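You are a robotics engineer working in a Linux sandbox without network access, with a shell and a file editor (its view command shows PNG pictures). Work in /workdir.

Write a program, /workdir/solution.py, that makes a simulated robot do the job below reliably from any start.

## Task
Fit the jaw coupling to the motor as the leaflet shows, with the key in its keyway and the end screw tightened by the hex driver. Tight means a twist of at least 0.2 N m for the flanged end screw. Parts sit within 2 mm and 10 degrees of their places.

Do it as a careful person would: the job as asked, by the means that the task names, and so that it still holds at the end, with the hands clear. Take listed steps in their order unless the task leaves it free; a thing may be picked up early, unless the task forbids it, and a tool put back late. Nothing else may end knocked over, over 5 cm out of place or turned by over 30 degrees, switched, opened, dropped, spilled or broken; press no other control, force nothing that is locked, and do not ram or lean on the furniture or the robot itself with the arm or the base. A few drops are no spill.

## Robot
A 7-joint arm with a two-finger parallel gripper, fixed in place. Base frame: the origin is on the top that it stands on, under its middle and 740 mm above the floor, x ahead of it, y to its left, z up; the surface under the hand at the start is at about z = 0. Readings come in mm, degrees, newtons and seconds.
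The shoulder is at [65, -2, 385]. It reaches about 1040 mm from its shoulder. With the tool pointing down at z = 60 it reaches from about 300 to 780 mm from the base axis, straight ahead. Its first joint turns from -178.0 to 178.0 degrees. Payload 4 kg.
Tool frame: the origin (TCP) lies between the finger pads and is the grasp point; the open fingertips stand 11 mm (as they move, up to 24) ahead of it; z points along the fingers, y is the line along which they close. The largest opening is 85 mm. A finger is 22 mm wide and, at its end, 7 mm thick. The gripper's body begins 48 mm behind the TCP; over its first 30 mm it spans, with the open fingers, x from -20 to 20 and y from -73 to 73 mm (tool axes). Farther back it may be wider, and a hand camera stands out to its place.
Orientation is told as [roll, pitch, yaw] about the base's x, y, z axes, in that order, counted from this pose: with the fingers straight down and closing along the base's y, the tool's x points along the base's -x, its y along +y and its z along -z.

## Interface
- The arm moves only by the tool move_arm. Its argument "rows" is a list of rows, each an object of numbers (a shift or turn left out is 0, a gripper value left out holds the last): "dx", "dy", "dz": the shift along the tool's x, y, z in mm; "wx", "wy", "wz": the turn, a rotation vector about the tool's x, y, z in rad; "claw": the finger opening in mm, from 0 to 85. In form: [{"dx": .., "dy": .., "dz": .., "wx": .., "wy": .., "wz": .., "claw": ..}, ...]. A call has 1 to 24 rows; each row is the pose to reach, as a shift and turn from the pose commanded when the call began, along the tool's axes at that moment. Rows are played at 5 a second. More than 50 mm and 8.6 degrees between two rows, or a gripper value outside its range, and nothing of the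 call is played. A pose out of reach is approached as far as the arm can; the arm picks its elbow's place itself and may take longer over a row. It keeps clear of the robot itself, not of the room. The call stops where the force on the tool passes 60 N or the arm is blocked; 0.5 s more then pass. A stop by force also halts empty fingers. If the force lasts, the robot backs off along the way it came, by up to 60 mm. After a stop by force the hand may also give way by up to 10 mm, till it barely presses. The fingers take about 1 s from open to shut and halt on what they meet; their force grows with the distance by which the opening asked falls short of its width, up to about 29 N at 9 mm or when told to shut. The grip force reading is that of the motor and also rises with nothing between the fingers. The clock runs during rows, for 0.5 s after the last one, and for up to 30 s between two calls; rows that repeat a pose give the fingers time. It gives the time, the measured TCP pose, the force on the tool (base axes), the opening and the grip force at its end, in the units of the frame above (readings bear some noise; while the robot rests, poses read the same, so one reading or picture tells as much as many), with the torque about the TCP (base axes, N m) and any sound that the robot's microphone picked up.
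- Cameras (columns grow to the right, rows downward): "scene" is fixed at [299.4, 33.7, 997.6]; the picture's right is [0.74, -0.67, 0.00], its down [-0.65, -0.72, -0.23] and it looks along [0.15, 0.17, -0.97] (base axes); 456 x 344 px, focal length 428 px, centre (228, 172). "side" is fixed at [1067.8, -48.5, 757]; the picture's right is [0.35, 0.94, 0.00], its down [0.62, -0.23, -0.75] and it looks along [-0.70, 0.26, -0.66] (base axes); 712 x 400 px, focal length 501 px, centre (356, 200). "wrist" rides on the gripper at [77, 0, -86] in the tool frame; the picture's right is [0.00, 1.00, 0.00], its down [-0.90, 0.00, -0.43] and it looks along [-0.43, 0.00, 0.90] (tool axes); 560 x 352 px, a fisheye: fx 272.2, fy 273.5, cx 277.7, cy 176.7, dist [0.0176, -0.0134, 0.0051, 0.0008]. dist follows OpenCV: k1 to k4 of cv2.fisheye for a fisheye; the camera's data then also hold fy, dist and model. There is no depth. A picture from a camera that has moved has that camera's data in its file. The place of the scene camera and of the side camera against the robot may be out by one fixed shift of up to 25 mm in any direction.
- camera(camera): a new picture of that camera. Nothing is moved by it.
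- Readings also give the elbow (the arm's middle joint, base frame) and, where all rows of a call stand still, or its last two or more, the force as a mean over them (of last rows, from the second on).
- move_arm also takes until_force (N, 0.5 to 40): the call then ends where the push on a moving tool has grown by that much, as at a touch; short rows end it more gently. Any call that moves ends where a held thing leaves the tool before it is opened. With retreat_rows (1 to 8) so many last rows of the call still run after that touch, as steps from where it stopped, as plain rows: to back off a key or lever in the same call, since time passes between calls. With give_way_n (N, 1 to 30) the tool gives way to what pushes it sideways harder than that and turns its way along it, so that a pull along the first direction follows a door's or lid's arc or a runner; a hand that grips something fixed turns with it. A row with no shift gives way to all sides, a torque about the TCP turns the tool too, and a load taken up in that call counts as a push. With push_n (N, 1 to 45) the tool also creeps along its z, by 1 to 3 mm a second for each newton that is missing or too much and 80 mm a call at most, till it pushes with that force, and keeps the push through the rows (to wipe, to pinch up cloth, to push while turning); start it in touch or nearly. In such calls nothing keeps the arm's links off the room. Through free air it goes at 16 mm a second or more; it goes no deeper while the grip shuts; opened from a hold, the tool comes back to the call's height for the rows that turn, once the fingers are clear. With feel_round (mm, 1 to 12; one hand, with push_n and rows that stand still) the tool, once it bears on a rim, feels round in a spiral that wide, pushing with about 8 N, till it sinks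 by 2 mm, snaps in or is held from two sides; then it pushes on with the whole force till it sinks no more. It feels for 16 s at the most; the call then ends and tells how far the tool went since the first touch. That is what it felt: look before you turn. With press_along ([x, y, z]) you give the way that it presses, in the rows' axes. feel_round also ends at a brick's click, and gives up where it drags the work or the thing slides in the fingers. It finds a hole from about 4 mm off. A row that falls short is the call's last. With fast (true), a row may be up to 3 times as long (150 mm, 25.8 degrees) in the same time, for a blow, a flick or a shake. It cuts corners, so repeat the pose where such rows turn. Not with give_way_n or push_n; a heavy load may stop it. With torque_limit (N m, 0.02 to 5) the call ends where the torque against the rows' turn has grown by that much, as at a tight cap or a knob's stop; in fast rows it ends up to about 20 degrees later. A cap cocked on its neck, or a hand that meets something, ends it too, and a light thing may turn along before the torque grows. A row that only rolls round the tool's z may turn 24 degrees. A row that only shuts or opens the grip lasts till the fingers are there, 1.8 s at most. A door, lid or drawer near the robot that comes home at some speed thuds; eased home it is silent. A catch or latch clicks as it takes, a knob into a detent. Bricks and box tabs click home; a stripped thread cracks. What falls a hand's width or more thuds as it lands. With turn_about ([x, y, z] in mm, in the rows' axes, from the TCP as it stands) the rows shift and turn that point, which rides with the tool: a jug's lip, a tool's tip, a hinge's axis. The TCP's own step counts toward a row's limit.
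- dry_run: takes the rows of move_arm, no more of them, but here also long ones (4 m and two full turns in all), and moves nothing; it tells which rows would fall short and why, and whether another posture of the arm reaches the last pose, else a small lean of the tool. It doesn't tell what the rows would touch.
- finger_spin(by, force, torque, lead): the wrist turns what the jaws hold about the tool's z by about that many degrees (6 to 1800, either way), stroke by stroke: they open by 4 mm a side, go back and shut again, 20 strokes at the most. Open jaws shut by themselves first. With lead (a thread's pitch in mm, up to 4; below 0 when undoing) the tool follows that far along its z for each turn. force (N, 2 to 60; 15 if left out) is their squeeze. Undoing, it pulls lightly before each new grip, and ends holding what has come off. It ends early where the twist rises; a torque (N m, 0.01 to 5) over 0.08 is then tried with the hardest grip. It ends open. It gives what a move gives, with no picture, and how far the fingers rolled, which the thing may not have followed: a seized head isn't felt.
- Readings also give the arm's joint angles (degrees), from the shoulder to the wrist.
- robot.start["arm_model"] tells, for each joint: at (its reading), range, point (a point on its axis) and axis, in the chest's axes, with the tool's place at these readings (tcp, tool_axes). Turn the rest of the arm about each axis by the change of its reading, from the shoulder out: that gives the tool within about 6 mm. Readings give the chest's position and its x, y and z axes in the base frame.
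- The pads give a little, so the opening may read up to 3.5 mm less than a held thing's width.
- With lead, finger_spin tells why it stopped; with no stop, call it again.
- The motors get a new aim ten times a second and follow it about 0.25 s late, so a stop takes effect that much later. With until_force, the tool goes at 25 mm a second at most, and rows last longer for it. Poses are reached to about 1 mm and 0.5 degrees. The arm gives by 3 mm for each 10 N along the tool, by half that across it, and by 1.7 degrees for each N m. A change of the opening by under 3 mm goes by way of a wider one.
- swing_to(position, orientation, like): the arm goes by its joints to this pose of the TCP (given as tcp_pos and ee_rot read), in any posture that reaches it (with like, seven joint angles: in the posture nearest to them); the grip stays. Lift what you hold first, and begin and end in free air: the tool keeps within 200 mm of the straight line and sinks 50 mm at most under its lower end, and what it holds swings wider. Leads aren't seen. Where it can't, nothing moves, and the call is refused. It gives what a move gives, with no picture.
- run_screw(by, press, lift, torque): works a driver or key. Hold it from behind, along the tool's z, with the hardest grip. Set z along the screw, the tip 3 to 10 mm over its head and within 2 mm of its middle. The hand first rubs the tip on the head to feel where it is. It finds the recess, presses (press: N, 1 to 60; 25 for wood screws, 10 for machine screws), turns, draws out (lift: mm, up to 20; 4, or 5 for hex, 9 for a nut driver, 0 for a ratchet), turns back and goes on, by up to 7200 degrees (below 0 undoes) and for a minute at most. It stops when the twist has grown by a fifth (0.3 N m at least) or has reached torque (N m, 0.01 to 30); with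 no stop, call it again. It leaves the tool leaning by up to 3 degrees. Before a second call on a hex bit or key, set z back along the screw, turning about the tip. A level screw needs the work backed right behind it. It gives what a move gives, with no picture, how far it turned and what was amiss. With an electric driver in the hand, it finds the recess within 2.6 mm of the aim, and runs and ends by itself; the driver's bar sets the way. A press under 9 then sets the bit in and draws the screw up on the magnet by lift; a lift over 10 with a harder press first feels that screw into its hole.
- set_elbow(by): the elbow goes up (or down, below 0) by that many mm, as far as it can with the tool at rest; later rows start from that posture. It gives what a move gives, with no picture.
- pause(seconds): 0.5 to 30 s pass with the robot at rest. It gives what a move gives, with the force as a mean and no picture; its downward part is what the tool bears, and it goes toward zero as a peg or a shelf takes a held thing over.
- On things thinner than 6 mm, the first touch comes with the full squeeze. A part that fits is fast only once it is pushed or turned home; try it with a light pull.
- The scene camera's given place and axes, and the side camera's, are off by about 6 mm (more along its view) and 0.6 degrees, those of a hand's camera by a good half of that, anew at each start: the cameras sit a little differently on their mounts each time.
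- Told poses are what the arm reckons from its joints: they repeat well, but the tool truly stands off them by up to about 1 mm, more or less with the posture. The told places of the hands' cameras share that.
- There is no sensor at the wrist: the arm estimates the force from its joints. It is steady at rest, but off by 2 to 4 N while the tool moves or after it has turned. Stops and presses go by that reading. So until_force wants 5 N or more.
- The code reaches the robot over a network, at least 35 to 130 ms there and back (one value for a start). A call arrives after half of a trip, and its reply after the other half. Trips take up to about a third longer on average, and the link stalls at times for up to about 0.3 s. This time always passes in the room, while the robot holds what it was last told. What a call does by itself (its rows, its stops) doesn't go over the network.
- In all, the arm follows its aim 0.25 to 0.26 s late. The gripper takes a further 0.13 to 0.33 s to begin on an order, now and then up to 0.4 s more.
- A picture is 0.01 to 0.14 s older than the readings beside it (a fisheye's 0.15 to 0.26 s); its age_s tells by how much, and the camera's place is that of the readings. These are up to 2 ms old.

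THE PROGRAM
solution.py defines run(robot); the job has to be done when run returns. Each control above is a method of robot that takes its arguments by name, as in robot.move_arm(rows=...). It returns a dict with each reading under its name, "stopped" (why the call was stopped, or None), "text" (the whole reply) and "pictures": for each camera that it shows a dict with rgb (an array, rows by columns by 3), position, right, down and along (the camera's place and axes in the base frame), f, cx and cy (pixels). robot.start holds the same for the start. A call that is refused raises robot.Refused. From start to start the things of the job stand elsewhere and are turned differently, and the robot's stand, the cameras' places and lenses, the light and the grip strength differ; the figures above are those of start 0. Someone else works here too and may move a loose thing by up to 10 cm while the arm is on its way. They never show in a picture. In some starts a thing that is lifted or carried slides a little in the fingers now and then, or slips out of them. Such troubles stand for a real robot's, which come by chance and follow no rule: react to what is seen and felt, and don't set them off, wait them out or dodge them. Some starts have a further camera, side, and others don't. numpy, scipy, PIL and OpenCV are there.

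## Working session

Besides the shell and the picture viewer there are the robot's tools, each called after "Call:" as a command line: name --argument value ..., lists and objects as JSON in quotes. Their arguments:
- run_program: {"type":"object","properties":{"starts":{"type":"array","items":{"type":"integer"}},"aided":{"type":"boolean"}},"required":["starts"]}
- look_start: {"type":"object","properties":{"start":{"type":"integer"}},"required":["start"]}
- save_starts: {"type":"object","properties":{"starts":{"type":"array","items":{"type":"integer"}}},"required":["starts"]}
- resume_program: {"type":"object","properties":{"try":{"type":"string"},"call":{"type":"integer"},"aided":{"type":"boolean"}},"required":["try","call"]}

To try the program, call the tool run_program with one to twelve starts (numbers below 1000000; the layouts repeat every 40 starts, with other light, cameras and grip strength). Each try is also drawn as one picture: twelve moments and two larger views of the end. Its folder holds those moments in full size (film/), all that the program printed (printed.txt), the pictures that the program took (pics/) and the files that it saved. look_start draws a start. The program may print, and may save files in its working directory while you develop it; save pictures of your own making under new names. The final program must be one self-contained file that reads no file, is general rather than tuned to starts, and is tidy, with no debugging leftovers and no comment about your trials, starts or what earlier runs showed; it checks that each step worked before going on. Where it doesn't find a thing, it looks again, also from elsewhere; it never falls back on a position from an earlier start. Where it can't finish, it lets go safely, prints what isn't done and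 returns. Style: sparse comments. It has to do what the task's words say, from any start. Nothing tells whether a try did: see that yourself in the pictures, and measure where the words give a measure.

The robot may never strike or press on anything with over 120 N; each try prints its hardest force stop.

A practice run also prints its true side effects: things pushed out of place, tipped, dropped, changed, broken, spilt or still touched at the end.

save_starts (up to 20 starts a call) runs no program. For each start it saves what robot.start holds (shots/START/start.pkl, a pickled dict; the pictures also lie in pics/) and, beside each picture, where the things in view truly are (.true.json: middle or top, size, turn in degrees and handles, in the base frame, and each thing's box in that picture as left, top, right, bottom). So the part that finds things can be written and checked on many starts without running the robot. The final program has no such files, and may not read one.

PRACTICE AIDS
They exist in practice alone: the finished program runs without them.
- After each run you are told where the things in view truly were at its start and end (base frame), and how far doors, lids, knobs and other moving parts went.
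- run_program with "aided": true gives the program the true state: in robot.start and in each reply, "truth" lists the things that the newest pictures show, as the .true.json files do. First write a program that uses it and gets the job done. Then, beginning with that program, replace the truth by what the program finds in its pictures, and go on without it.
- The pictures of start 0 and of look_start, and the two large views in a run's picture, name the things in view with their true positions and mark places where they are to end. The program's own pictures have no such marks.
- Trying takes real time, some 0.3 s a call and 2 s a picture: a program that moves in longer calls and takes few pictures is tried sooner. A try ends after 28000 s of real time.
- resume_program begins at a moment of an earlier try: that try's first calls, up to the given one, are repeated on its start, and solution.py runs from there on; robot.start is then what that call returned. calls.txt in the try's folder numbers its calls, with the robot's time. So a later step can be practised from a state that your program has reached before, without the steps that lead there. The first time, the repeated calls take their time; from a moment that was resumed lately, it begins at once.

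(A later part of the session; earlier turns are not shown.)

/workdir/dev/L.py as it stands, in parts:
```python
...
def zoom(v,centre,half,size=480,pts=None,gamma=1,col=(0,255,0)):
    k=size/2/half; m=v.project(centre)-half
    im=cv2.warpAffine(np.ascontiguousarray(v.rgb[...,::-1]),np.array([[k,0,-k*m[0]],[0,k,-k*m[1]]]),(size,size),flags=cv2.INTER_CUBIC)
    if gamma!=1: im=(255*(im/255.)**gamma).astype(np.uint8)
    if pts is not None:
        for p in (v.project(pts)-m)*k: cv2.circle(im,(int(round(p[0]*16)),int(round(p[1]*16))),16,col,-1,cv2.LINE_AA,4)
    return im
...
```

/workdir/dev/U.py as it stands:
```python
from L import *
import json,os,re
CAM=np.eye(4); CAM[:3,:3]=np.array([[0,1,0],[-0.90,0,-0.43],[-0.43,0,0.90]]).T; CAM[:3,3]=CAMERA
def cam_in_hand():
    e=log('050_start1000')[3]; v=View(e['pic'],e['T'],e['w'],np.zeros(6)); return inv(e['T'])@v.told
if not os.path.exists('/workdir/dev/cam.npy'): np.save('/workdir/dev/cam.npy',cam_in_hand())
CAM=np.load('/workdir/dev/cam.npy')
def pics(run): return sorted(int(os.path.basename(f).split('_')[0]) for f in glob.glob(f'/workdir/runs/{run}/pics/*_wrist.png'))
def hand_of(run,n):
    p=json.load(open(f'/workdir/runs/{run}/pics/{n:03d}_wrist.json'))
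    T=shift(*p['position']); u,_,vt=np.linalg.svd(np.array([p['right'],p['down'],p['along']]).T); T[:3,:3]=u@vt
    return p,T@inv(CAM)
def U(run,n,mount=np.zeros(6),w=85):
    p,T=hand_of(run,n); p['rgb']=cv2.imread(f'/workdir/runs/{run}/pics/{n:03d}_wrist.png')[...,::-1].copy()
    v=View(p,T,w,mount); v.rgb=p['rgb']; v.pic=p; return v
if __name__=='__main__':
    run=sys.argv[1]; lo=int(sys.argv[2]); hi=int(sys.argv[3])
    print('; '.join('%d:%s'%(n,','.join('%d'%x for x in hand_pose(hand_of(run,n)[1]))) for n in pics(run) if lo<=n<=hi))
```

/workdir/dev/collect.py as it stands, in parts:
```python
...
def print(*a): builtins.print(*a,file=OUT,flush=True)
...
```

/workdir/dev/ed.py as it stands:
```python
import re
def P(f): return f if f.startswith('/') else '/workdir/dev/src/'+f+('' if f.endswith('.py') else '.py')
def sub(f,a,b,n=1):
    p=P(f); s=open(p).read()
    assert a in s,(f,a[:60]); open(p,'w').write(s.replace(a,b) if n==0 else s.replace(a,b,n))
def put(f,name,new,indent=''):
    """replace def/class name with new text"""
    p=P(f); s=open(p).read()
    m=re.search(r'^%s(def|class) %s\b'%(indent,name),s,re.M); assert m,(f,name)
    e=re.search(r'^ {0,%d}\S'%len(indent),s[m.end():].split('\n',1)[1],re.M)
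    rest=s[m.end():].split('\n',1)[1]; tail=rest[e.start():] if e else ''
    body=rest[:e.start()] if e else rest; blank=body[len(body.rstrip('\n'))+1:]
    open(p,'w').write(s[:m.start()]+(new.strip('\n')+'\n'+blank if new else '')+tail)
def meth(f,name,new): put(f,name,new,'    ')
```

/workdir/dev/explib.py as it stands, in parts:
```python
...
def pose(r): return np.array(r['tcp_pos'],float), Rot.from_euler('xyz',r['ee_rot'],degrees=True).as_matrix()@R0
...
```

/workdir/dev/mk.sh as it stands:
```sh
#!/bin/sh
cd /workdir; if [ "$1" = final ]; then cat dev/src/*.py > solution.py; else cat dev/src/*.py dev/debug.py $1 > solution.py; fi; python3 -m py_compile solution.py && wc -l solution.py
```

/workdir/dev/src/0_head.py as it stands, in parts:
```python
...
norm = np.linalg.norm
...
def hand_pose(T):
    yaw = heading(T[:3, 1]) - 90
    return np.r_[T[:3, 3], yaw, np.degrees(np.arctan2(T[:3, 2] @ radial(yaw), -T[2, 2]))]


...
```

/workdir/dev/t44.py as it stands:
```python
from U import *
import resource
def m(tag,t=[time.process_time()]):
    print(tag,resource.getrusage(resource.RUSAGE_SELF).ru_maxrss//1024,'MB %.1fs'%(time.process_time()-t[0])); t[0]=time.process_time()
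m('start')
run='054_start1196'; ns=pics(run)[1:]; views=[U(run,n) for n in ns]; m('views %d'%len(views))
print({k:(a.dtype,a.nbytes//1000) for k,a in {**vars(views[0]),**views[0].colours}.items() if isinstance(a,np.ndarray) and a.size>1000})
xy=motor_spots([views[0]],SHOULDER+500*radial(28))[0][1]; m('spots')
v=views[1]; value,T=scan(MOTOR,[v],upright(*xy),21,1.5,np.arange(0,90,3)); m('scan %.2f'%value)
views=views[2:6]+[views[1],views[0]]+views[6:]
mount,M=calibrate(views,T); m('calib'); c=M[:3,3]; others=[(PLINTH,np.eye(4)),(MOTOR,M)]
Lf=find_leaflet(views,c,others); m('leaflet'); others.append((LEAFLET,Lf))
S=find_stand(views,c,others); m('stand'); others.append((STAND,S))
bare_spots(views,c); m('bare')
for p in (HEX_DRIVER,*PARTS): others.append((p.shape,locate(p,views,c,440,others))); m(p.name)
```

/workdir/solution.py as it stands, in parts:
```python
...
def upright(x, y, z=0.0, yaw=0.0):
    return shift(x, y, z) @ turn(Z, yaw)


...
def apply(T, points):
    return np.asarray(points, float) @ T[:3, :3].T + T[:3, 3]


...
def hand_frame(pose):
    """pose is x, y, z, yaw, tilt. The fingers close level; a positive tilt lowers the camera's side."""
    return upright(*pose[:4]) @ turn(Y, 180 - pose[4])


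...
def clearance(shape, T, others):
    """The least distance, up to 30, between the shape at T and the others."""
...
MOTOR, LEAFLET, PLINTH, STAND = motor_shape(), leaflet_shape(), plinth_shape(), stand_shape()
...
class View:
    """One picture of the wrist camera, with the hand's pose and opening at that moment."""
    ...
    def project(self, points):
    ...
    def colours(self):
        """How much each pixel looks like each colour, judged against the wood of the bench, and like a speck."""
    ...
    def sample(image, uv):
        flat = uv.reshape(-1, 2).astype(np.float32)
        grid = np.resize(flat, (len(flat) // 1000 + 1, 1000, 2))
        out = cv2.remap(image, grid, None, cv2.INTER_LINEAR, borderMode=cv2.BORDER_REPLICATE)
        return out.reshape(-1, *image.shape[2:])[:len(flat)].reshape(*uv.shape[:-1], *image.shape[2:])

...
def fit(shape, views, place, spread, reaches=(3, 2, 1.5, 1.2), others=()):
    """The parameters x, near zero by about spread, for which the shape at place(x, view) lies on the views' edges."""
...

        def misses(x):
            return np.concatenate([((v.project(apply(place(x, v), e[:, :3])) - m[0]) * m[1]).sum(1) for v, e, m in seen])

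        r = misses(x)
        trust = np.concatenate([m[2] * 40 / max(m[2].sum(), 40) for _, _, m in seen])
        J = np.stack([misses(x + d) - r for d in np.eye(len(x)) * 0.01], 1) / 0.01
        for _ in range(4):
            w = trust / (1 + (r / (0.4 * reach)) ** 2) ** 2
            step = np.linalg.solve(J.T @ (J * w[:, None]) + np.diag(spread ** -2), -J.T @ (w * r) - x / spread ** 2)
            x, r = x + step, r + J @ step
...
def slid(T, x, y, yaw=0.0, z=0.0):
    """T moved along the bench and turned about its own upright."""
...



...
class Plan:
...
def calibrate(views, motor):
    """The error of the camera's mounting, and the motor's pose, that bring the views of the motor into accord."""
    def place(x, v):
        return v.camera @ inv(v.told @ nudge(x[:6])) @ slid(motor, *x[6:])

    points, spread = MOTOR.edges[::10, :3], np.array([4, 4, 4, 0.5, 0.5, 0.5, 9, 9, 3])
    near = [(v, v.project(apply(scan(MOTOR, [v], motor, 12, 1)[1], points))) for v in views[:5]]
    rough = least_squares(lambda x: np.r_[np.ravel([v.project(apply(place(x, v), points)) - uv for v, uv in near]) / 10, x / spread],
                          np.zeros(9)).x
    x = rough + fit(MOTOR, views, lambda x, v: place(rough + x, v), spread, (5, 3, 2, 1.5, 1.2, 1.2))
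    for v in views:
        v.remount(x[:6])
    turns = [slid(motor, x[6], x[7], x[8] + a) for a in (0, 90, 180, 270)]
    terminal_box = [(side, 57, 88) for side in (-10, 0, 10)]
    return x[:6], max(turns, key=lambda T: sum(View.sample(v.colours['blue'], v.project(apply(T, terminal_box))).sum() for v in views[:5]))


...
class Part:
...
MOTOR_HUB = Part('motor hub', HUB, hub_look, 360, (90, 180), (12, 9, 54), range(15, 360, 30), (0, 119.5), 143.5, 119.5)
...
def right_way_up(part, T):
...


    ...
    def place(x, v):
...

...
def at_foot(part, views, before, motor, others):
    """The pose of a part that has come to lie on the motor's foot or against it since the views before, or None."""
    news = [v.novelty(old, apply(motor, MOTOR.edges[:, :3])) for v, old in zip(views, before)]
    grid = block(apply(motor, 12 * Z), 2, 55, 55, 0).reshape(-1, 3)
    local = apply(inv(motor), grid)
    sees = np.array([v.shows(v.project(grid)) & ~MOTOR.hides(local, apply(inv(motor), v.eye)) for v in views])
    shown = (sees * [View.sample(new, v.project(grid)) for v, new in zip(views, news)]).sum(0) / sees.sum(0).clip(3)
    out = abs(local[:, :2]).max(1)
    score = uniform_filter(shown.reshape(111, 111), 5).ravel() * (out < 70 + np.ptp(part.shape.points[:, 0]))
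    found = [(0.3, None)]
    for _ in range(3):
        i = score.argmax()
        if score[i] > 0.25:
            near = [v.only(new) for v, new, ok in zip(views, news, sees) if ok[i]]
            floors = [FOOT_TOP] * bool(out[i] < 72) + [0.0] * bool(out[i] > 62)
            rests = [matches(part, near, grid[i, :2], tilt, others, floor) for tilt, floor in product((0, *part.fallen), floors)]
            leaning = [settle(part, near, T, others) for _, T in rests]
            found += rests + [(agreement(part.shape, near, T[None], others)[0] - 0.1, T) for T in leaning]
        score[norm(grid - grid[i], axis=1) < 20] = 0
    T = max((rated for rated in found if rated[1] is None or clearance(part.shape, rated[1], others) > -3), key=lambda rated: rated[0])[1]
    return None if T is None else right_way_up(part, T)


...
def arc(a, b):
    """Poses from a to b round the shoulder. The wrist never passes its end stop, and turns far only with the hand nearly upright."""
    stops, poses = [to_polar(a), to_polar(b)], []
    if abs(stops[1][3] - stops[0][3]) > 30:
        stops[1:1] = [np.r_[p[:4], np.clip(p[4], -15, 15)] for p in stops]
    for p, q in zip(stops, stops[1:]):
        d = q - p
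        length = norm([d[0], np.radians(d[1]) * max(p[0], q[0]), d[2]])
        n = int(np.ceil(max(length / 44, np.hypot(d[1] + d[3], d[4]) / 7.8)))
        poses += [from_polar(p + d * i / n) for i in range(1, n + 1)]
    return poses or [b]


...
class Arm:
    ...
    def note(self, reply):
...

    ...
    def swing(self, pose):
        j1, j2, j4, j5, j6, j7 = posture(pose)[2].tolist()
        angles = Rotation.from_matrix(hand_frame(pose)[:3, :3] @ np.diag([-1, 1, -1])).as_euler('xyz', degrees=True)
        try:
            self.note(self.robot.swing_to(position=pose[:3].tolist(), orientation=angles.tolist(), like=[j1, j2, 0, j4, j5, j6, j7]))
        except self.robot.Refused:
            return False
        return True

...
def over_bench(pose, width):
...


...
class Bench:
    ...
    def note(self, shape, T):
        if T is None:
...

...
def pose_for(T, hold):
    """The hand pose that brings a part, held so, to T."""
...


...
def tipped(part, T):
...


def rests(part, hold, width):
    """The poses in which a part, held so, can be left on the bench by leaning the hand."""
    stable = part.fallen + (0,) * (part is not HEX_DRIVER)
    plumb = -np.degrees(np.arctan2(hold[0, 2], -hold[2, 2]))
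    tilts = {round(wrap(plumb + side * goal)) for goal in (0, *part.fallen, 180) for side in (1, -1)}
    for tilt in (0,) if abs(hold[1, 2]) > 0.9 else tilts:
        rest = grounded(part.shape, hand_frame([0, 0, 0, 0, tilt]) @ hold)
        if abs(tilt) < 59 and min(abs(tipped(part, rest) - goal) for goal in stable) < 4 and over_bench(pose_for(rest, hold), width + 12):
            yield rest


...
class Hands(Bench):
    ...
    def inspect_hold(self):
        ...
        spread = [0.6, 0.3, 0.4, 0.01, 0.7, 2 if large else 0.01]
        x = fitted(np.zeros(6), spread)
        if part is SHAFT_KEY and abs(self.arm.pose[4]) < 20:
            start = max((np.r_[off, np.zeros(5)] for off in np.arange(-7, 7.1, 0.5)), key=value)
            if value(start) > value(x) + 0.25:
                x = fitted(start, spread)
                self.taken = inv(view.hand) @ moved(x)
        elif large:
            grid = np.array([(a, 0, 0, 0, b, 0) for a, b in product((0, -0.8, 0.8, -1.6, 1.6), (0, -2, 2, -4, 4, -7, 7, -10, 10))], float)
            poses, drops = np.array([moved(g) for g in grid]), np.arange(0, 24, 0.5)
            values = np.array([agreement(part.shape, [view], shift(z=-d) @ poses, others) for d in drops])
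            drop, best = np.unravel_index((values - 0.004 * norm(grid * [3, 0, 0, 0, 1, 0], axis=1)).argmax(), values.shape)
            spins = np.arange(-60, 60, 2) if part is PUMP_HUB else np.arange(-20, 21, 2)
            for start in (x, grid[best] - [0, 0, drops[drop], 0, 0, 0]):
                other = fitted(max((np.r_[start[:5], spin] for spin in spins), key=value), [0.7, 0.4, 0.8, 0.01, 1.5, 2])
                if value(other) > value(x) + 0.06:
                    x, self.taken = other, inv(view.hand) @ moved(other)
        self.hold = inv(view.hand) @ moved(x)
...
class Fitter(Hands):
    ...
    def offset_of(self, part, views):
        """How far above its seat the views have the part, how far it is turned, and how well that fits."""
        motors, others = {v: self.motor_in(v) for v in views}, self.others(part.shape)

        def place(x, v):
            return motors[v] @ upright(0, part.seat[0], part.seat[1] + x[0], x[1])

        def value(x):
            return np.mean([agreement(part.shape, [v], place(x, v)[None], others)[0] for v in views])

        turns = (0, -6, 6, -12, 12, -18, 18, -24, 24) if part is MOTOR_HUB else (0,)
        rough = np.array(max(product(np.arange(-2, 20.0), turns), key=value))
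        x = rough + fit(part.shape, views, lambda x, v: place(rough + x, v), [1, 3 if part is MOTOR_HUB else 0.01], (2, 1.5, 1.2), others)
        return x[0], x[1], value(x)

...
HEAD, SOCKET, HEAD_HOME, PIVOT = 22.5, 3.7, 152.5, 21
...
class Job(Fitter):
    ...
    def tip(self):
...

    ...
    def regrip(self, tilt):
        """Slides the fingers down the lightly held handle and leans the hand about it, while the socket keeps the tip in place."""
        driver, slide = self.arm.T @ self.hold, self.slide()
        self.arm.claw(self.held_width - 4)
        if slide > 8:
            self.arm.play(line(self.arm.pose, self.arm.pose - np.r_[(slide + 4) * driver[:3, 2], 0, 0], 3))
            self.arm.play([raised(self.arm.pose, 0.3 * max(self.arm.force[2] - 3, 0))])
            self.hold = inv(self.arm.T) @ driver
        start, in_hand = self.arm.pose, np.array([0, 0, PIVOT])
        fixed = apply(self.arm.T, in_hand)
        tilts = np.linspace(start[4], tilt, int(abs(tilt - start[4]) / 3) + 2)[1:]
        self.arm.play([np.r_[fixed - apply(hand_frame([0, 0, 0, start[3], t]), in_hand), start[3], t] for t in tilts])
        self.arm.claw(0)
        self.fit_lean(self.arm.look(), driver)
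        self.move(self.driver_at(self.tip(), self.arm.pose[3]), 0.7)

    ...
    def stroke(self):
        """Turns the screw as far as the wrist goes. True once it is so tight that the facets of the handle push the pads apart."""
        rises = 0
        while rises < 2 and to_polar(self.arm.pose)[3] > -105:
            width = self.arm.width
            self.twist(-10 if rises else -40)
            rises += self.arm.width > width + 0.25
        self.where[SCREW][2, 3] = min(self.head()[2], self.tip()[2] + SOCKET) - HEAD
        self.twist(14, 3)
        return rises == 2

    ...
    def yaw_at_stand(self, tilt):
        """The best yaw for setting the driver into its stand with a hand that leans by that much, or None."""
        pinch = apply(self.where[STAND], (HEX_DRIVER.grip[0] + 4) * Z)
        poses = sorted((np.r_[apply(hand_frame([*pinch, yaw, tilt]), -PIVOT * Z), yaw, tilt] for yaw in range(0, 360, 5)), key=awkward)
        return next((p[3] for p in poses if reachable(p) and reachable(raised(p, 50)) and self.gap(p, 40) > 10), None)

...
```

```bash
cd /workdir/dev; cat > p3.py <<'E'
from ed import *
sub('4_find','''    points, spread = MOTOR.edges[::10, :3], np.array([4, 4, 4, 0.5, 0.5, 0.5, 9, 9, 3])
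''','''    def misses(x):
        return np.r_[np.ravel([v.project(apply(place(x, v), points)) - uv for v, uv in near]) / 10, x / spread]

    def blue_over_box(T):
        spots = apply(T, [(side, 57, 88) for side in (-10, 0, 10)])
        return sum(View.sample(v.colours['blue'], v.project(spots)).sum() for v in views[:5])

    points, spread = MOTOR.edges[::10, :3], np.array([4, 4, 4, 0.5, 0.5, 0.5, 9, 9, 3])
''')
sub('4_find','''    rough = least_squares(lambda x: np.r_[np.ravel([v.project(apply(place(x, v), points)) - uv for v, uv in near]) / 10, x / spread],
                          np.zeros(9)).x
''','''    rough = least_squares(misses, np.zeros(9)).x
''')
sub('4_find','''    turns = [slid(motor, x[6], x[7], x[8] + a) for a in (0, 90, 180, 270)]
    terminal_box = [(side, 57, 88) for side in (-10, 0, 10)]
    return x[:6], max(turns, key=lambda T: sum(View.sample(v.colours['blue'], v.project(apply(T, terminal_box))).sum() for v in views[:5]))
''','''    return x[:6], max((slid(motor, x[6], x[7], x[8] + a) for a in (0, 90, 180, 270)), key=blue_over_box)
''')
sub('4_find','''    T = max((rated for rated in found if rated[1] is None or clearance(part.shape, rated[1], others) > -3), key=lambda rated: rated[0])[1]
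    return None if T is None else right_way_up(part, T)
''','''    found = [(value, T) for value, T in found if value > 0.3 and clearance(part.shape, T, others) > -3]
    return right_way_up(part, max(found, key=lambda rated: rated[0])[1]) if found else None
''')
sub('4_find','''    found = [(0.3, None)]
''','''    found = []
''')
sub('5_arm','''    """Poses from a to b round the shoulder. The wrist never passes its end stop, and turns far only with the hand nearly upright."""''',
'''    """Poses from a to b round the shoulder. The wrist keeps off its end stop, and turns far only when nearly upright."""''')
sub('5_arm','''        try:
            self.note(self.robot.swing_to(position=pose[:3].tolist(), orientation=angles.tolist(), like=[j1, j2, 0, j4, j5, j6, j7]))
''','''        joints = [j1, j2, 0, j4, j5, j6, j7]
        try:
            self.note(self.robot.swing_to(position=pose[:3].tolist(), orientation=angles.tolist(), like=joints))
''')
sub('7_hands','''        if abs(tilt) < 59 and min(abs(tipped(part, rest) - goal) for goal in stable) < 4 and over_bench(pose_for(rest, hold), width + 12):
''','''        stays = any(abs(tipped(part, rest) - goal) < 4 for goal in stable)
        if abs(tilt) < 59 and stays and over_bench(pose_for(rest, hold), width + 12):
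''')
sub('7_hands','''            grid = np.array([(a, 0, 0, 0, b, 0) for a, b in product((0, -0.8, 0.8, -1.6, 1.6), (0, -2, 2, -4, 4, -7, 7, -10, 10))], float)
''','''            offsets, leans = (0, -0.8, 0.8, -1.6, 1.6), (0, -2, 2, -4, 4, -7, 7, -10, 10)
            grid = np.array([(off, 0, 0, 0, lean, 0) for off, lean in product(offsets, leans)], float)
''')
sub('8_job','''        x = rough + fit(part.shape, views, lambda x, v: place(rough + x, v), [1, 3 if part is MOTOR_HUB else 0.01], (2, 1.5, 1.2), others)
''','''        spread = [1, 3 if part is MOTOR_HUB else 0.01]
        x = rough + fit(part.shape, views, lambda x, v: place(rough + x, v), spread, (2, 1.5, 1.2), others)
''')
sub('9_screw','''"""Slides the fingers down the lightly held handle and leans the hand about it, while the socket keeps the tip in place."""''',
'''"""Slides the fingers down the lightly held handle and leans the hand about it, while the socket holds the tip."""''')
sub('9_screw','''"""Turns the screw as far as the wrist goes. True once it is so tight that the facets of the handle push the pads apart."""''',
'''"""Turns the screw as far as the wrist goes. True once it is so tight that the handle's facets push the pads apart."""''')
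sub('9_screw','''        poses = sorted((np.r_[apply(hand_frame([*pinch, yaw, tilt]), -PIVOT * Z), yaw, tilt] for yaw in range(0, 360, 5)), key=awkward)
''','''        poses = [np.r_[apply(hand_frame([*pinch, yaw, tilt]), -PIVOT * Z), yaw, tilt] for yaw in range(0, 360, 5)]
        poses.sort(key=awkward)
''')
E
python3 p3.py; python3 t44.py | tail -2; ./mk.sh final; cp -r src src_055; md5sum ../solution.py
```

```text
end screw 360 MB 1.6s
key 402 MB 1.3s
2090 solution.py
faca67b62766895a245e0c10d6d75cbb  ../solution.py
```

Call:
run_program --starts '[2001,2047,2093,2139,2185,2236]'

```text
start 2001: the program ran to its end; ended at 869 s after 642 calls; force stops 0; side effects: none; picture: runs/055_start2001/film.png
truly, at the start (base frame, mm): motor hub middle [490.0, 357.0, 20.0], turned -122.0 degrees; coupling spider middle [557.0, 72.0, 8.0], turned 120.0 degrees; pump hub middle [641.0, 296.0, 20.0], turned 10.0 degrees; flanged end screw middle [350.0, 51.0, 11.0], turned 10.0 degrees; hex driver middle [193.0, 109.0, 71.0], turned -160.0 degrees; leaflet middle [712.0, -25.0, 133.0], turned -128.0 degrees; parts block middle [245.0, 129.0, 17.0], turned -160.0 degrees
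truly, at the end (base frame, mm): motor hub middle [467.0, 170.0, 139.0], turned -135.0 degrees; coupling spider middle [467.0, 170.0, 152.0], turned 165.0 degrees; pump hub middle [468.0, 169.0, 165.0], turned -15.0 degrees; flanged end screw middle [467.0, 170.0, 141.0], turned 48.0 degrees; hex driver middle [194.0, 111.0, 71.0], turned -66.0 degrees; leaflet middle [712.0, -25.0, 133.0], turned -128.0 degrees; parts block middle [245.0, 129.0, 17.0], turned -160.0 degrees
The coupling is fitted and the end screw is tight.

start 2047: the program ran to its end; ended at 1060 s after 770 calls; force stops 0; side effects: none; picture: runs/055_start2047/film.png
truly, at the start (base frame, mm): motor hub middle [374.0, 270.0, 20.0], turned -102.0 degrees; coupling spider middle [495.0, 417.0, 8.0], turned 148.0 degrees; pump hub middle [700.0, 235.0, 20.0], turned 147.0 degrees; flanged end screw middle [408.0, 36.0, 11.0], turned -2.0 degrees
truly, at the end (base frame, mm): motor hub middle [538.0, 240.0, 139.0], turned -135.0 degrees; coupling spider middle [538.0, 241.0, 152.0], turned 105.0 degrees; pump hub middle [539.0, 241.0, 165.0], turned 105.0 degrees; flanged end screw middle [537.0, 240.0, 141.0], turned 20.0 degrees; hex driver middle [454.0, -6.0, 71.0], turned 40.0 degrees; parts block middle [497.0, 26.0, 17.0], turned -143.0 degrees; leaflet middle [829.0, 63.0, 133.0], turned -124.0 degrees
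Trouble: the key slipped out of the fingers.
Trouble: the pump hub slipped out of the fingers.
The coupling is fitted and the end screw is tight.

start 2093: the program ran to its end; ended at 943 s after 695 calls; force stops 0; side effects: none; picture: runs/055_start2093/film.png
truly, at the start (base frame, mm): motor hub middle [577.0, 292.0, 20.0], turned 118.0 degrees; shaft key middle [555.0, -21.0, 12.0], turned 76.0 degrees; coupling spider middle [723.0, 329.0, 8.0], turned 175.0 degrees; pump hub middle [693.0, 183.0, 20.0], turned -61.0 degrees; flanged end screw middle [412.0, 18.0, 11.0], turned -144.0 degrees; hex driver middle [262.0, 45.0, 71.0], turned -140.0 degrees
truly, at the end (base frame, mm): motor hub middle [502.0, 134.0, 139.0], turned -135.0 degrees; shaft key middle [495.0, 141.0, 131.0], turned 135.0 degrees; coupling spider middle [503.0, 134.0, 152.0], turned 165.0 degrees; pump hub middle [503.0, 134.0, 165.0], turned -15.0 degrees; flanged end screw middle [502.0, 134.0, 141.0], turned -120.0 degrees; hex driver middle [262.0, 46.0, 71.0], turned -90.0 degrees; parts block middle [304.0, 81.0, 17.0], turned -140.0 degrees; leaflet middle [647.0, -181.0, 133.0], turned -124.0 degrees
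The coupling is fitted and the end screw is tight.

start 2139: the program ran to its end; ended at 1784 s after 1389 calls; force stops 0; side effects: none; picture: runs/055_start2139/film.png
truly, at the start (base frame, mm): motor hub middle [414.0, 41.0, 20.0], turned -70.0 degrees; coupling spider middle [422.0, 136.0, 8.0], turned 173.0 degrees; pump hub middle [346.0, 173.0, 20.0], turned 173.0 degrees; flanged end screw middle [794.0, 160.0, 11.0], turned -48.0 degrees; leaflet middle [673.0, 353.0, 133.0], turned 19.0 degrees
truly, at the end (base frame, mm): motor hub middle [550.0, 110.0, 139.0], turned 1.0 degrees; coupling spider middle [550.0, 109.0, 152.0], turned 60.0 degrees; pump hub middle [551.0, 110.0, 165.0], turned 120.0 degrees; flanged end screw middle [550.0, 110.0, 141.0], turned -57.0 degrees; leaflet middle [673.0, 353.0, 133.0], turned 19.0 degrees; hex driver middle [864.0, 34.0, 71.0], turned 56.0 degrees; parts block middle [809.0, 49.0, 17.0], turned -15.0 degrees
Trouble: the end screw slipped out of the fingers.
Trouble: the hex driver slipped out of the fingers.
Trouble: the hex driver slipped out of the fingers.
Trouble: the hex driver slipped out of the fingers.
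Trouble: the driver sits askew in the fingers.
Trouble: the hex driver slipped out of the fingers.
The coupling is fitted and the end screw is tight.

start 2185: the program ran to its end; ended at 1175 s after 905 calls; force stops 0; side effects: none; picture: runs/055_start2185/film.png
truly, at the start (base frame, mm): motor hub middle [661.0, 347.0, 20.0], turned 171.0 degrees; coupling spider middle [502.0, 18.0, 8.0], turned -132.0 degrees; pump hub middle [730.0, 243.0, 20.0], turned 46.0 degrees; flanged end screw middle [434.0, -33.0, 11.0], turned -156.0 degrees; hex driver middle [355.0, 73.0, 71.0], turned -125.0 degrees; parts block middle [386.0, 118.0, 17.0], turned -125.0 degrees
truly, at the end (base frame, mm): motor hub middle [573.0, 205.0, 139.0], turned -135.0 degrees; coupling spider middle [573.0, 205.0, 152.0], turned -136.0 degrees; pump hub middle [573.0, 206.0, 165.0], turned -16.0 degrees; flanged end screw middle [573.0, 205.0, 141.0], turned -134.0 degrees; hex driver middle [353.0, 72.0, 71.0], turned -92.0 degrees; parts block middle [387.0, 118.0, 17.0], turned -125.0 degrees; leaflet middle [842.0, 22.0, 133.0], turned -143.0 degrees
Trouble: the spider slipped out of the fingers.
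The coupling is fitted and the end screw is tight.

start 2236: the program ran to its end; ended at 911 s after 692 calls; force stops 0; side effects: none; picture: runs/055_start2236/film.png
truly, at the start (base frame, mm): motor hub middle [406.0, 395.0, 20.0], turned -75.0 degrees; shaft key middle [575.0, 128.0, 12.0], turned 152.0 degrees; coupling spider middle [565.0, 388.0, 8.0], turned -160.0 degrees; pump hub middle [295.0, 360.0, 20.0], turned -129.0 degrees; flanged end screw middle [708.0, 311.0, 11.0], turned 130.0 degrees; leaflet middle [416.0, 567.0, 133.0], turned 5.0 degrees
truly, at the end (base frame, mm): motor hub middle [500.0, 260.0, 139.0], turned 0.0 degrees; shaft key middle [500.0, 251.0, 131.0], turned 89.0 degrees; coupling spider middle [501.0, 260.0, 152.0], turned 180.0 degrees; pump hub middle [501.0, 260.0, 165.0], turned -120.0 degrees; flanged end screw middle [500.0, 260.0, 141.0], turned 119.0 degrees; hex driver middle [784.0, 190.0, 71.0], turned -63.0 degrees; leaflet middle [416.0, 567.0, 133.0], turned 5.0 degrees; parts block middle [734.0, 163.0, 17.0], turned 27.0 degrees
The coupling is fitted and the end screw is tight.
```

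```bash
cd /workdir/dev; cat > t45.py <<'E'
from U import *
rows=[]
for a in sys.argv[2:]:
    s,x,y=a.split(','); run=f'{sys.argv[1]}_start{s}'; c=np.array([float(x),float(y),143.5]); ns=pics(run)
    ring=[]
    for n in ns:
        p,T=hand_of(run,n); pose=hand_pose(T); eye=np.array(p['position'])
        if abs(pose[4]-12)<1 and abs(norm(eye-c+8.5*Z)-190)<35 and eye[2]>280: ring.append(n)
    groups=[]
    for n in ring:
        if groups and n-groups[-1][-1]<9 and len(groups[-1])<4: groups[-1].append(n)
        else: groups.append([n])
    groups=[g for g in groups if len(g)>2]; print(s,[g[0] for g in groups])
    ims=[zoom(U(run,g[1]),c,48,150) for g in groups][:8]; ims+=[np.zeros_like(ims[0])]*(8-len(ims))
    row=np.hstack(ims); cv2.putText(row,s,(2,14),0,0.5,(0,255,0)); rows.append(row)
cv2.imwrite('/tmp/keys.png',np.vstack(rows))
E
python3 t45.py 055 2001,467,170 2047,538,240 2093,502,134 2139,550,110 2185,573,205 2236,500,260
```

```text
2001 [111, 169, 236, 288, 624, 679]
2047 [112, 173, 331, 381, 713, 812]
2093 [111, 172, 229, 281, 679, 734]
2139 [111, 172, 229, 603, 1387, 1441]
2185 [111, 173, 234, 289, 801, 846, 864, 948]
2236 [111, 186, 240, 326, 658, 731]
```

View /tmp/keys.png

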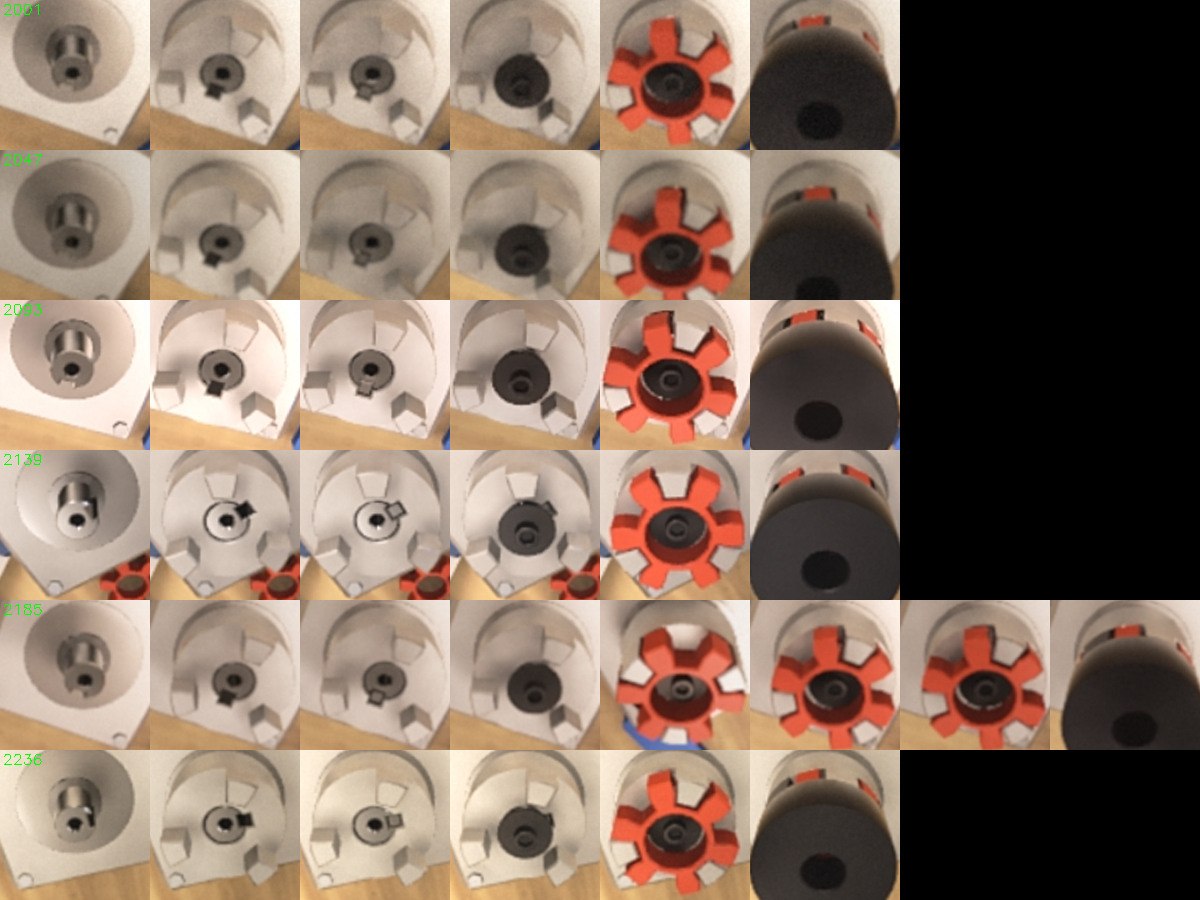

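Call:
run_program --starts '[2288,2322,2364,2410,2457,2511]'

```text
start 2288: the program ran to its end; ended at 937 s after 695 calls; force stops 0; side effects: none; picture: runs/056_start2288/film.png
truly, at the start (base frame, mm): motor hub middle [338.0, 281.0, 20.0], turned 106.0 degrees; shaft key middle [590.0, -182.0, 3.0], turned 12.0 degrees; coupling spider middle [378.0, 54.0, 8.0], turned 167.0 degrees; pump hub middle [547.0, 28.0, 20.0], turned 0.0 degrees; flanged end screw middle [513.0, -275.0, 11.0], turned 167.0 degrees; hex driver middle [696.0, -173.0, 71.0], turned -15.0 degrees; parts block middle [643.0, -158.0, 17.0], turned -15.0 degrees
truly, at the end (base frame, mm): motor hub middle [466.0, -99.0, 139.0], turned -44.0 degrees; shaft key middle [460.0, -106.0, 131.0], turned -40.0 degrees; coupling spider middle [467.0, -100.0, 152.0], turned 135.0 degrees; pump hub middle [467.0, -99.0, 165.0], turned -45.0 degrees; flanged end screw middle [467.0, -99.0, 141.0], turned -166.0 degrees; hex driver middle [694.0, -174.0, 71.0], turned 75.0 degrees; parts block middle [644.0, -158.0, 17.0], turned -15.0 degrees; leaflet middle [628.0, 181.0, 133.0], turned -45.0 degrees
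The coupling is fitted and the end screw is tight.

start 2322: the program ran to its end; ended at 926 s after 709 calls; force stops 0; side effects: none; picture: runs/056_start2322/film.png
truly, at the start (base frame, mm): motor hub middle [510.0, -391.0, 20.0], turned 130.0 degrees; shaft key middle [399.0, -193.0, 12.0], turned -113.0 degrees; coupling spider middle [574.0, -76.0, 8.0], turned -115.0 degrees; pump hub middle [768.0, -339.0, 20.0], turned 172.0 degrees; flanged end screw middle [328.0, -303.0, 11.0], turned 122.0 degrees
truly, at the end (base frame, mm): motor hub middle [500.0, -260.0, 139.0], turned 179.0 degrees; shaft key middle [500.0, -251.0, 131.0], turned -93.0 degrees; coupling spider middle [500.0, -261.0, 152.0], turned -120.0 degrees; pump hub middle [500.0, -261.0, 165.0], turned 180.0 degrees; flanged end screw middle [500.0, -260.0, 141.0], turned 73.0 degrees; hex driver middle [185.0, -197.0, 71.0], turned -153.0 degrees; leaflet middle [604.0, -576.0, 133.0], turned -177.0 degrees; parts block middle [240.0, -205.0, 17.0], turned 171.0 degrees
The coupling is fitted and the end screw is tight.

start 2364: the program ran to its end; ended at 1531 s after 1175 calls; force stops 0; side effects: none; picture: runs/056_start2364/film.png
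truly, at the start (base frame, mm): motor hub middle [331.0, 406.0, 20.0], turned 173.0 degrees; shaft key middle [402.0, 549.0, 12.0], turned 105.0 degrees; coupling spider middle [117.0, 580.0, 8.0], turned -113.0 degrees; pump hub middle [77.0, 432.0, 20.0], turned -167.0 degrees; flanged end screw middle [408.0, 657.0, 11.0], turned -72.0 degrees
truly, at the end (base frame, mm): motor hub middle [240.0, 537.0, 139.0], turned 44.0 degrees; shaft key middle [247.0, 531.0, 131.0], turned 43.0 degrees; coupling spider middle [117.0, 580.0, 8.0], turned -113.0 degrees; pump hub middle [77.0, 432.0, 20.0], turned -167.0 degrees; flanged end screw middle [240.0, 537.0, 147.0], turned 131.0 degrees; leaflet middle [41.0, 820.0, 133.0], turned 47.0 degrees; hex driver middle [266.0, 908.0, 12.0], turned -36.0 degrees; parts block middle [451.0, 665.0, 17.0], turned 47.0 degrees
Trouble: the motor hub slipped out of the fingers.
Trouble: the end screw could not be picked up.
Trouble: the end screw slipped out of the fingers.
Trouble: the end screw slipped out of the fingers.
Trouble: the end screw slipped out of the fingers.
Trouble: the end screw lies where the hand cannot take it.
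Trouble: the hex driver slipped out of the fingers.
Trouble: the hex driver slipped out of the fingers.
Trouble: the hex driver lies where the hand cannot take it.
Trouble: the hex driver lies where the hand cannot take it.
Trouble: the hex driver lies where the hand cannot take it.
Trouble: the hex driver lies where the hand cannot take it.
Trouble: the hex driver lies where the hand cannot take it.
Trouble: the hex driver lies where the hand cannot take it.
Not done: tighten the end screw; put the driver back in its stand; fit the spider; fit the pump hub.

start 2410: the program ran to its end; ended at 861 s after 659 calls; force stops 0; side effects: none; picture: runs/056_start2410/film.png
truly, at the start (base frame, mm): motor hub middle [446.0, 307.0, 20.0], turned 145.0 degrees; shaft key middle [492.0, -61.0, 12.0], turned 147.0 degrees; coupling spider middle [673.0, 312.0, 8.0], turned -7.0 degrees; pump hub middle [373.0, 207.0, 20.0], turned -165.0 degrees; flanged end screw middle [349.0, 10.0, 11.0], turned -85.0 degrees; hex driver middle [215.0, 38.0, 71.0], turned -160.0 degrees
truly, at the end (base frame, mm): motor hub middle [466.0, 99.0, 139.0], turned -135.0 degrees; shaft key middle [460.0, 106.0, 131.0], turned 132.0 degrees; coupling spider middle [467.0, 99.0, 152.0], turned -15.0 degrees; pump hub middle [468.0, 99.0, 165.0], turned 105.0 degrees; flanged end screw middle [467.0, 99.0, 141.0], turned -103.0 degrees; hex driver middle [215.0, 38.0, 71.0], turned -4.0 degrees; leaflet middle [593.0, -173.0, 133.0], turned -125.0 degrees; parts block middle [267.0, 56.0, 17.0], turned -160.0 degrees
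The coupling is fitted and the end screw is tight.

start 2457: the program ran to its end; ended at 1858 s after 1455 calls; force stops 0; side effects: none; picture: runs/056_start2457/film.png
truly, at the start (base frame, mm): motor hub middle [12.0, 331.0, 20.0], turned -96.0 degrees; coupling spider middle [172.0, 523.0, 8.0], turned 97.0 degrees; pump hub middle [342.0, 376.0, 20.0], turned 161.0 degrees; flanged end screw middle [72.0, 265.0, 11.0], turned 85.0 degrees
truly, at the end (base frame, mm): motor hub middle [209.0, 400.0, 139.0], turned -90.0 degrees; coupling spider middle [210.0, 400.0, 152.0], turned 90.0 degrees; pump hub middle [210.0, 400.0, 165.0], turned -90.0 degrees; flanged end screw middle [210.0, 400.0, 141.0], turned -76.0 degrees; hex driver middle [218.0, 93.0, 71.0], turned -19.0 degrees; leaflet middle [548.0, 316.0, 133.0], turned -95.0 degrees; parts block middle [230.0, 147.0, 17.0], turned -103.0 degrees
Trouble: the end screw slipped out of the fingers.
Trouble: the end screw slipped out of the fingers.
Trouble: the hex driver slipped out of the fingers.
Trouble: the hex driver slipped out of the fingers.
Trouble: the hex driver slipped out of the fingers.
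Trouble: the hex driver slipped out of the fingers.
Trouble: the spider does not go into its place.
Trouble: the spider slipped out of the fingers.
The coupling is fitted and the end screw is tight.

start 2511: the program ran to its end; ended at 1365 s after 1012 calls; force stops 0; side effects: none; picture: runs/056_start2511/film.png
truly, at the start (base frame, mm): motor hub middle [639.0, 448.0, 20.0], turned 144.0 degrees; coupling spider middle [640.0, 34.0, 8.0], turned -41.0 degrees; pump hub middle [786.0, 198.0, 20.0], turned -137.0 degrees; flanged end screw middle [464.0, -53.0, 11.0], turned -44.0 degrees; hex driver middle [302.0, -33.0, 71.0], turned -138.0 degrees; parts block middle [343.0, 4.0, 17.0], turned -138.0 degrees
truly, at the end (base frame, mm): motor hub middle [537.0, 170.0, 139.0], turned -135.0 degrees; coupling spider middle [538.0, 170.0, 152.0], turned -15.0 degrees; pump hub middle [538.0, 170.0, 165.0], turned -15.0 degrees; flanged end screw middle [537.0, 170.0, 141.0], turned -1.0 degrees; hex driver middle [300.0, -33.0, 71.0], turned -109.0 degrees; leaflet middle [826.0, -19.0, 133.0], turned -136.0 degrees; parts block middle [343.0, 4.0, 17.0], turned -138.0 degrees
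Trouble: the motor hub slipped out of the fingers.
Trouble: the pump hub slipped out of the fingers.
The coupling is fitted and the end screw is tight.
```

```bash
cd /workdir/dev; cp ../solution.py solution_055.py; python3 t45.py 056 2288,467,-99 2322,500,-260 2410,467,99 2457,210,400 2511,537,170; python3 U.py 056_start2364 100 1300 | fold -w 220 | head -40
```

```text
2288 [114, 174, 293, 348, 680, 733]
2322 [111, 172, 276, 330, 663, 747]
2410 [111, 172, 228, 283, 619, 697]
2457 [107, 168, 224, 492, 531, 1449, 1509]
2511 [111, 254, 307, 365, 789, 860, 1059]
102:296,486,167,-226,12; 106:244,460,167,-261,11; 111:231,547,239,-238,12; 115:227,532,239,-153,12; 120:244,526,239,-63,12; 124:250,541,239,21,11; 129:329,406,143,-112,0; 132:329,406,83,-113,0; 137:329,405,24,-112,0; 144
:329,405,63,-112,0; 152:296,480,159,-194,12; 157:288,494,188,-114,12; 161:272,491,159,-34,12; 167:297,429,143,-213,0; 170:297,429,84,-213,0; 176:298,429,24,-213,0; 184:296,430,64,-213,0; 188:239,537,197,-150,0; 194:238,5
37,170,-150,0; 207:232,547,238,-238,11; 212:226,532,239,-153,12; 216:243,526,239,-63,12; 220:251,541,238,21,11; 225:399,550,161,-80,0; 228:399,550,102,-76,0; 233:399,548,42,-71,0; 241:399,548,81,-72,0; 244:246,531,218,-1
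34,0; 251:246,531,190,-135,0; 264:231,548,240,-238,12; 268:227,532,239,-153,12; 272:243,525,239,-63,11; 276:250,541,239,21,12; 281:404,655,164,-119,-7; 284:404,655,104,-120,-7; 291:404,655,44,-120,-7; 303:389,609,158,-19
7,12; 307:360,570,159,-117,12; 312:375,616,159,-37,11; 316:406,654,164,-104,-7; 319:405,655,104,-105,-8; 325:405,654,44,-105,-7; 335:390,610,158,-197,12; 339:359,569,159,-117,12; 343:377,616,158,-38,12; 358:359,625,159,-
194,12; 362:329,584,158,-114,11; 366:341,633,159,-35,12; 378:356,626,159,-194,11; 382:327,585,159,-114,12; 386:337,634,158,-34,12; 398:353,627,158,-194,11; 402:325,587,158,-114,12; 407:336,634,158,-34,12; 411:355,664,148
,-169,-30; 414:355,664,88,-169,-29; 418:354,664,27,-165,-29; 429:422,514,63,-119,-29; 439:420,510,146,-120,-44; 442:418,511,86,-120,-45; 450:418,511,27,-121,-44; 460:440,521,63,-210,38; 473:425,527,153,-30,0; 476:425,530
,92,-34,0; 482:425,530,32,-38,0; 493:430,511,62,-119,-56; 503:438,526,163,-119,0; 506:441,529,103,-119,0; 511:440,529,43,-119,0; 524:453,523,159,-205,12; 528:435,522,158,-125,11; 532:431,537,158,-46,12; 536:429,534,152,-
26,0; 539:430,533,91,-26,0; 543:429,533,32,-27,0; 556:430,511,62,-119,-57; 566:439,527,164,-119,0; 569:440,529,103,-119,0; 574:440,528,43,-120,0; 582:439,527,82,-119,0; 589:380,535,159,-199,11; 593:373,550,158,-119,12; 5
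97:357,547,158,-39,12; 601:341,471,153,-72,-15; 605:340,471,92,-72,-14; 610:340,470,32,-71,-14; 620:386,359,66,-120,41; 630:379,346,163,-134,0; 633:378,345,103,-135,0; 641:378,346,44,-134,0; 649:378,344,83,-134,0; 652:23
9,537,216,-135,0; 658:238,537,190,-135,0; 670:251,534,218,-188,12; 675:243,549,217,-108,12; 679:227,543,219,-28,11; 683:125,519,146,-109,0; 686:115,491,94,-109,0; 690:102,464,42,-107,0; 695:110,450,158,-174,11; 699:98,46
1,158,-94,12; 704:84,451,158,-14,12; 708:282,237,309,-133,-12; 712:335,376,308,-126,-12; 716:384,515,310,-122,-13; 720:429,647,308,-119,-12; 724:150,738,309,-96,-12; 728:107,608,308,-94,-12; 732:64,465,308,-90,-12; 736:4
7,325,308,-87,-12; 740:189,477,168,44,11; 744:162,529,167,10,12; 748:178,585,168,-35,12; 753:231,614,167,-83,12; 757:288,595,167,-132,12; 761:315,542,167,-180,12; 765:296,486,167,-226,12; 769:243,460,167,-261,12; 773:232
,548,239,-238,12; 777:227,531,240,-153,12; 781:243,526,239,-63,12; 785:249,541,239,21,12; 789:238,537,298,-79,0; 793:237,537,238,-79,0; 797:238,537,178,-79,0; 810:249,537,219,-188,11; 814:240,551,219,-108,12; 818:225,544
,218,-28,12; 823:155,489,135,39,0; 826:130,470,84,40,0; 830:107,452,32,41,0; 836:110,447,159,-174,12; 840:98,459,158,-94,11; 844:84,448,159,-14,12; 848:282,236,308,-133,-12; 852:335,375,310,-126,-12; 856:386,516,308,-122
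,-12; 860:430,646,309,-119,-12; 864:150,739,307,-97,-12; 868:108,608,309,-94,-13; 873:63,465,309,-90,-12; 877:47,326,308,-87,-12; 881:188,477,167,44,11; 885:162,529,167,10,12; 889:178,585,167,-35,12; 893:231,615,167,-83,
12; 897:288,595,167,-132,12; 901:316,542,168,-180,12; 905:296,486,167,-226,12; 909:244,461,168,-262,12; 915:208,578,218,-183,12; 919:196,590,218,-103,11; 923:182,582,159,-23,12; 927:284,237,307,-133,-12; 931:334,376,309,
-126,-12; 935:384,516,309,-122,-12; 939:429,647,309,-119,-13; 943:150,738,307,-96,-12; 947:106,608,309,-94,-12; 951:64,466,309,-90,-12; 955:47,325,309,-88,-12; 959:231,549,239,-238,11; 963:227,532,239,-153,11; 968:243,52
6,238,-63,12; 972:250,542,239,21,12; 977:231,548,238,-238,12; 981:227,531,239,-153,12; 985:243,526,238,-63,12; 989:250,542,239,21,12; 994:486,697,237,89,28; 997:487,694,178,-269,27; 1002:486,695,117,-269,27; 1016:304,553
,189,-192,12; 1020:297,568,218,-112,12; 1024:281,563,218,-32,12; 1028:345,680,151,-51,-30; 1031:346,678,90,-51,-29; 1035:346,678,30,-51,-29; 1042:425,456,64,-210,-30; 1054:445,444,146,-29,-45; 1057:448,443,86,-30,-46; 10
63:447,442,26,-30,-45; 1077:428,460,158,-207,12; 1081:423,478,158,-127,12; 1085:407,476,159,-47,12; 1089:283,237,308,-133,-12; 1093:334,376,308,-126,-12; 1097:386,515,309,-122,-12; 1101:428,647,309,-119,-13; 1105:151,741
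,309,-97,-12; 1109:107,607,309,-94,-12; 1113:64,466,309,-90,-12; 1117:47,326,309,-88,-12; 1122:222,674,159,-183,12; 1126:210,627,159,-103,12; 1130:221,673,158,-23,11; 1134:247,823,142,-60,-59; 1138:242,827,142,-70,-59; 1
141:242,827,82,-69,-60; 1145:243,827,22,-68,-59; 1157:225,674,157,-183,12; 1161:211,625,158,-104,12; 1165:222,674,158,-23,12; 1170:215,675,159,-183,12; 1175:203,628,158,-102,12; 1179:213,676,158,-22,12; 1184:216,676,158,
-182,12; 1188:203,628,158,-102,12; 1192:213,676,159,-22,12; 1198:216,677,160,-183,11; 1202:203,627,158,-103,11; 1206:213,675,158,-23,11; 1211:215,675,159,-182,11; 1215:203,628,158,-103,12; 1219:213,676,158,-22,12; 1227:2
15,676,158,-182,12; 1231:203,628,160,-103,12; 1235:214,676,159,-22,12
```

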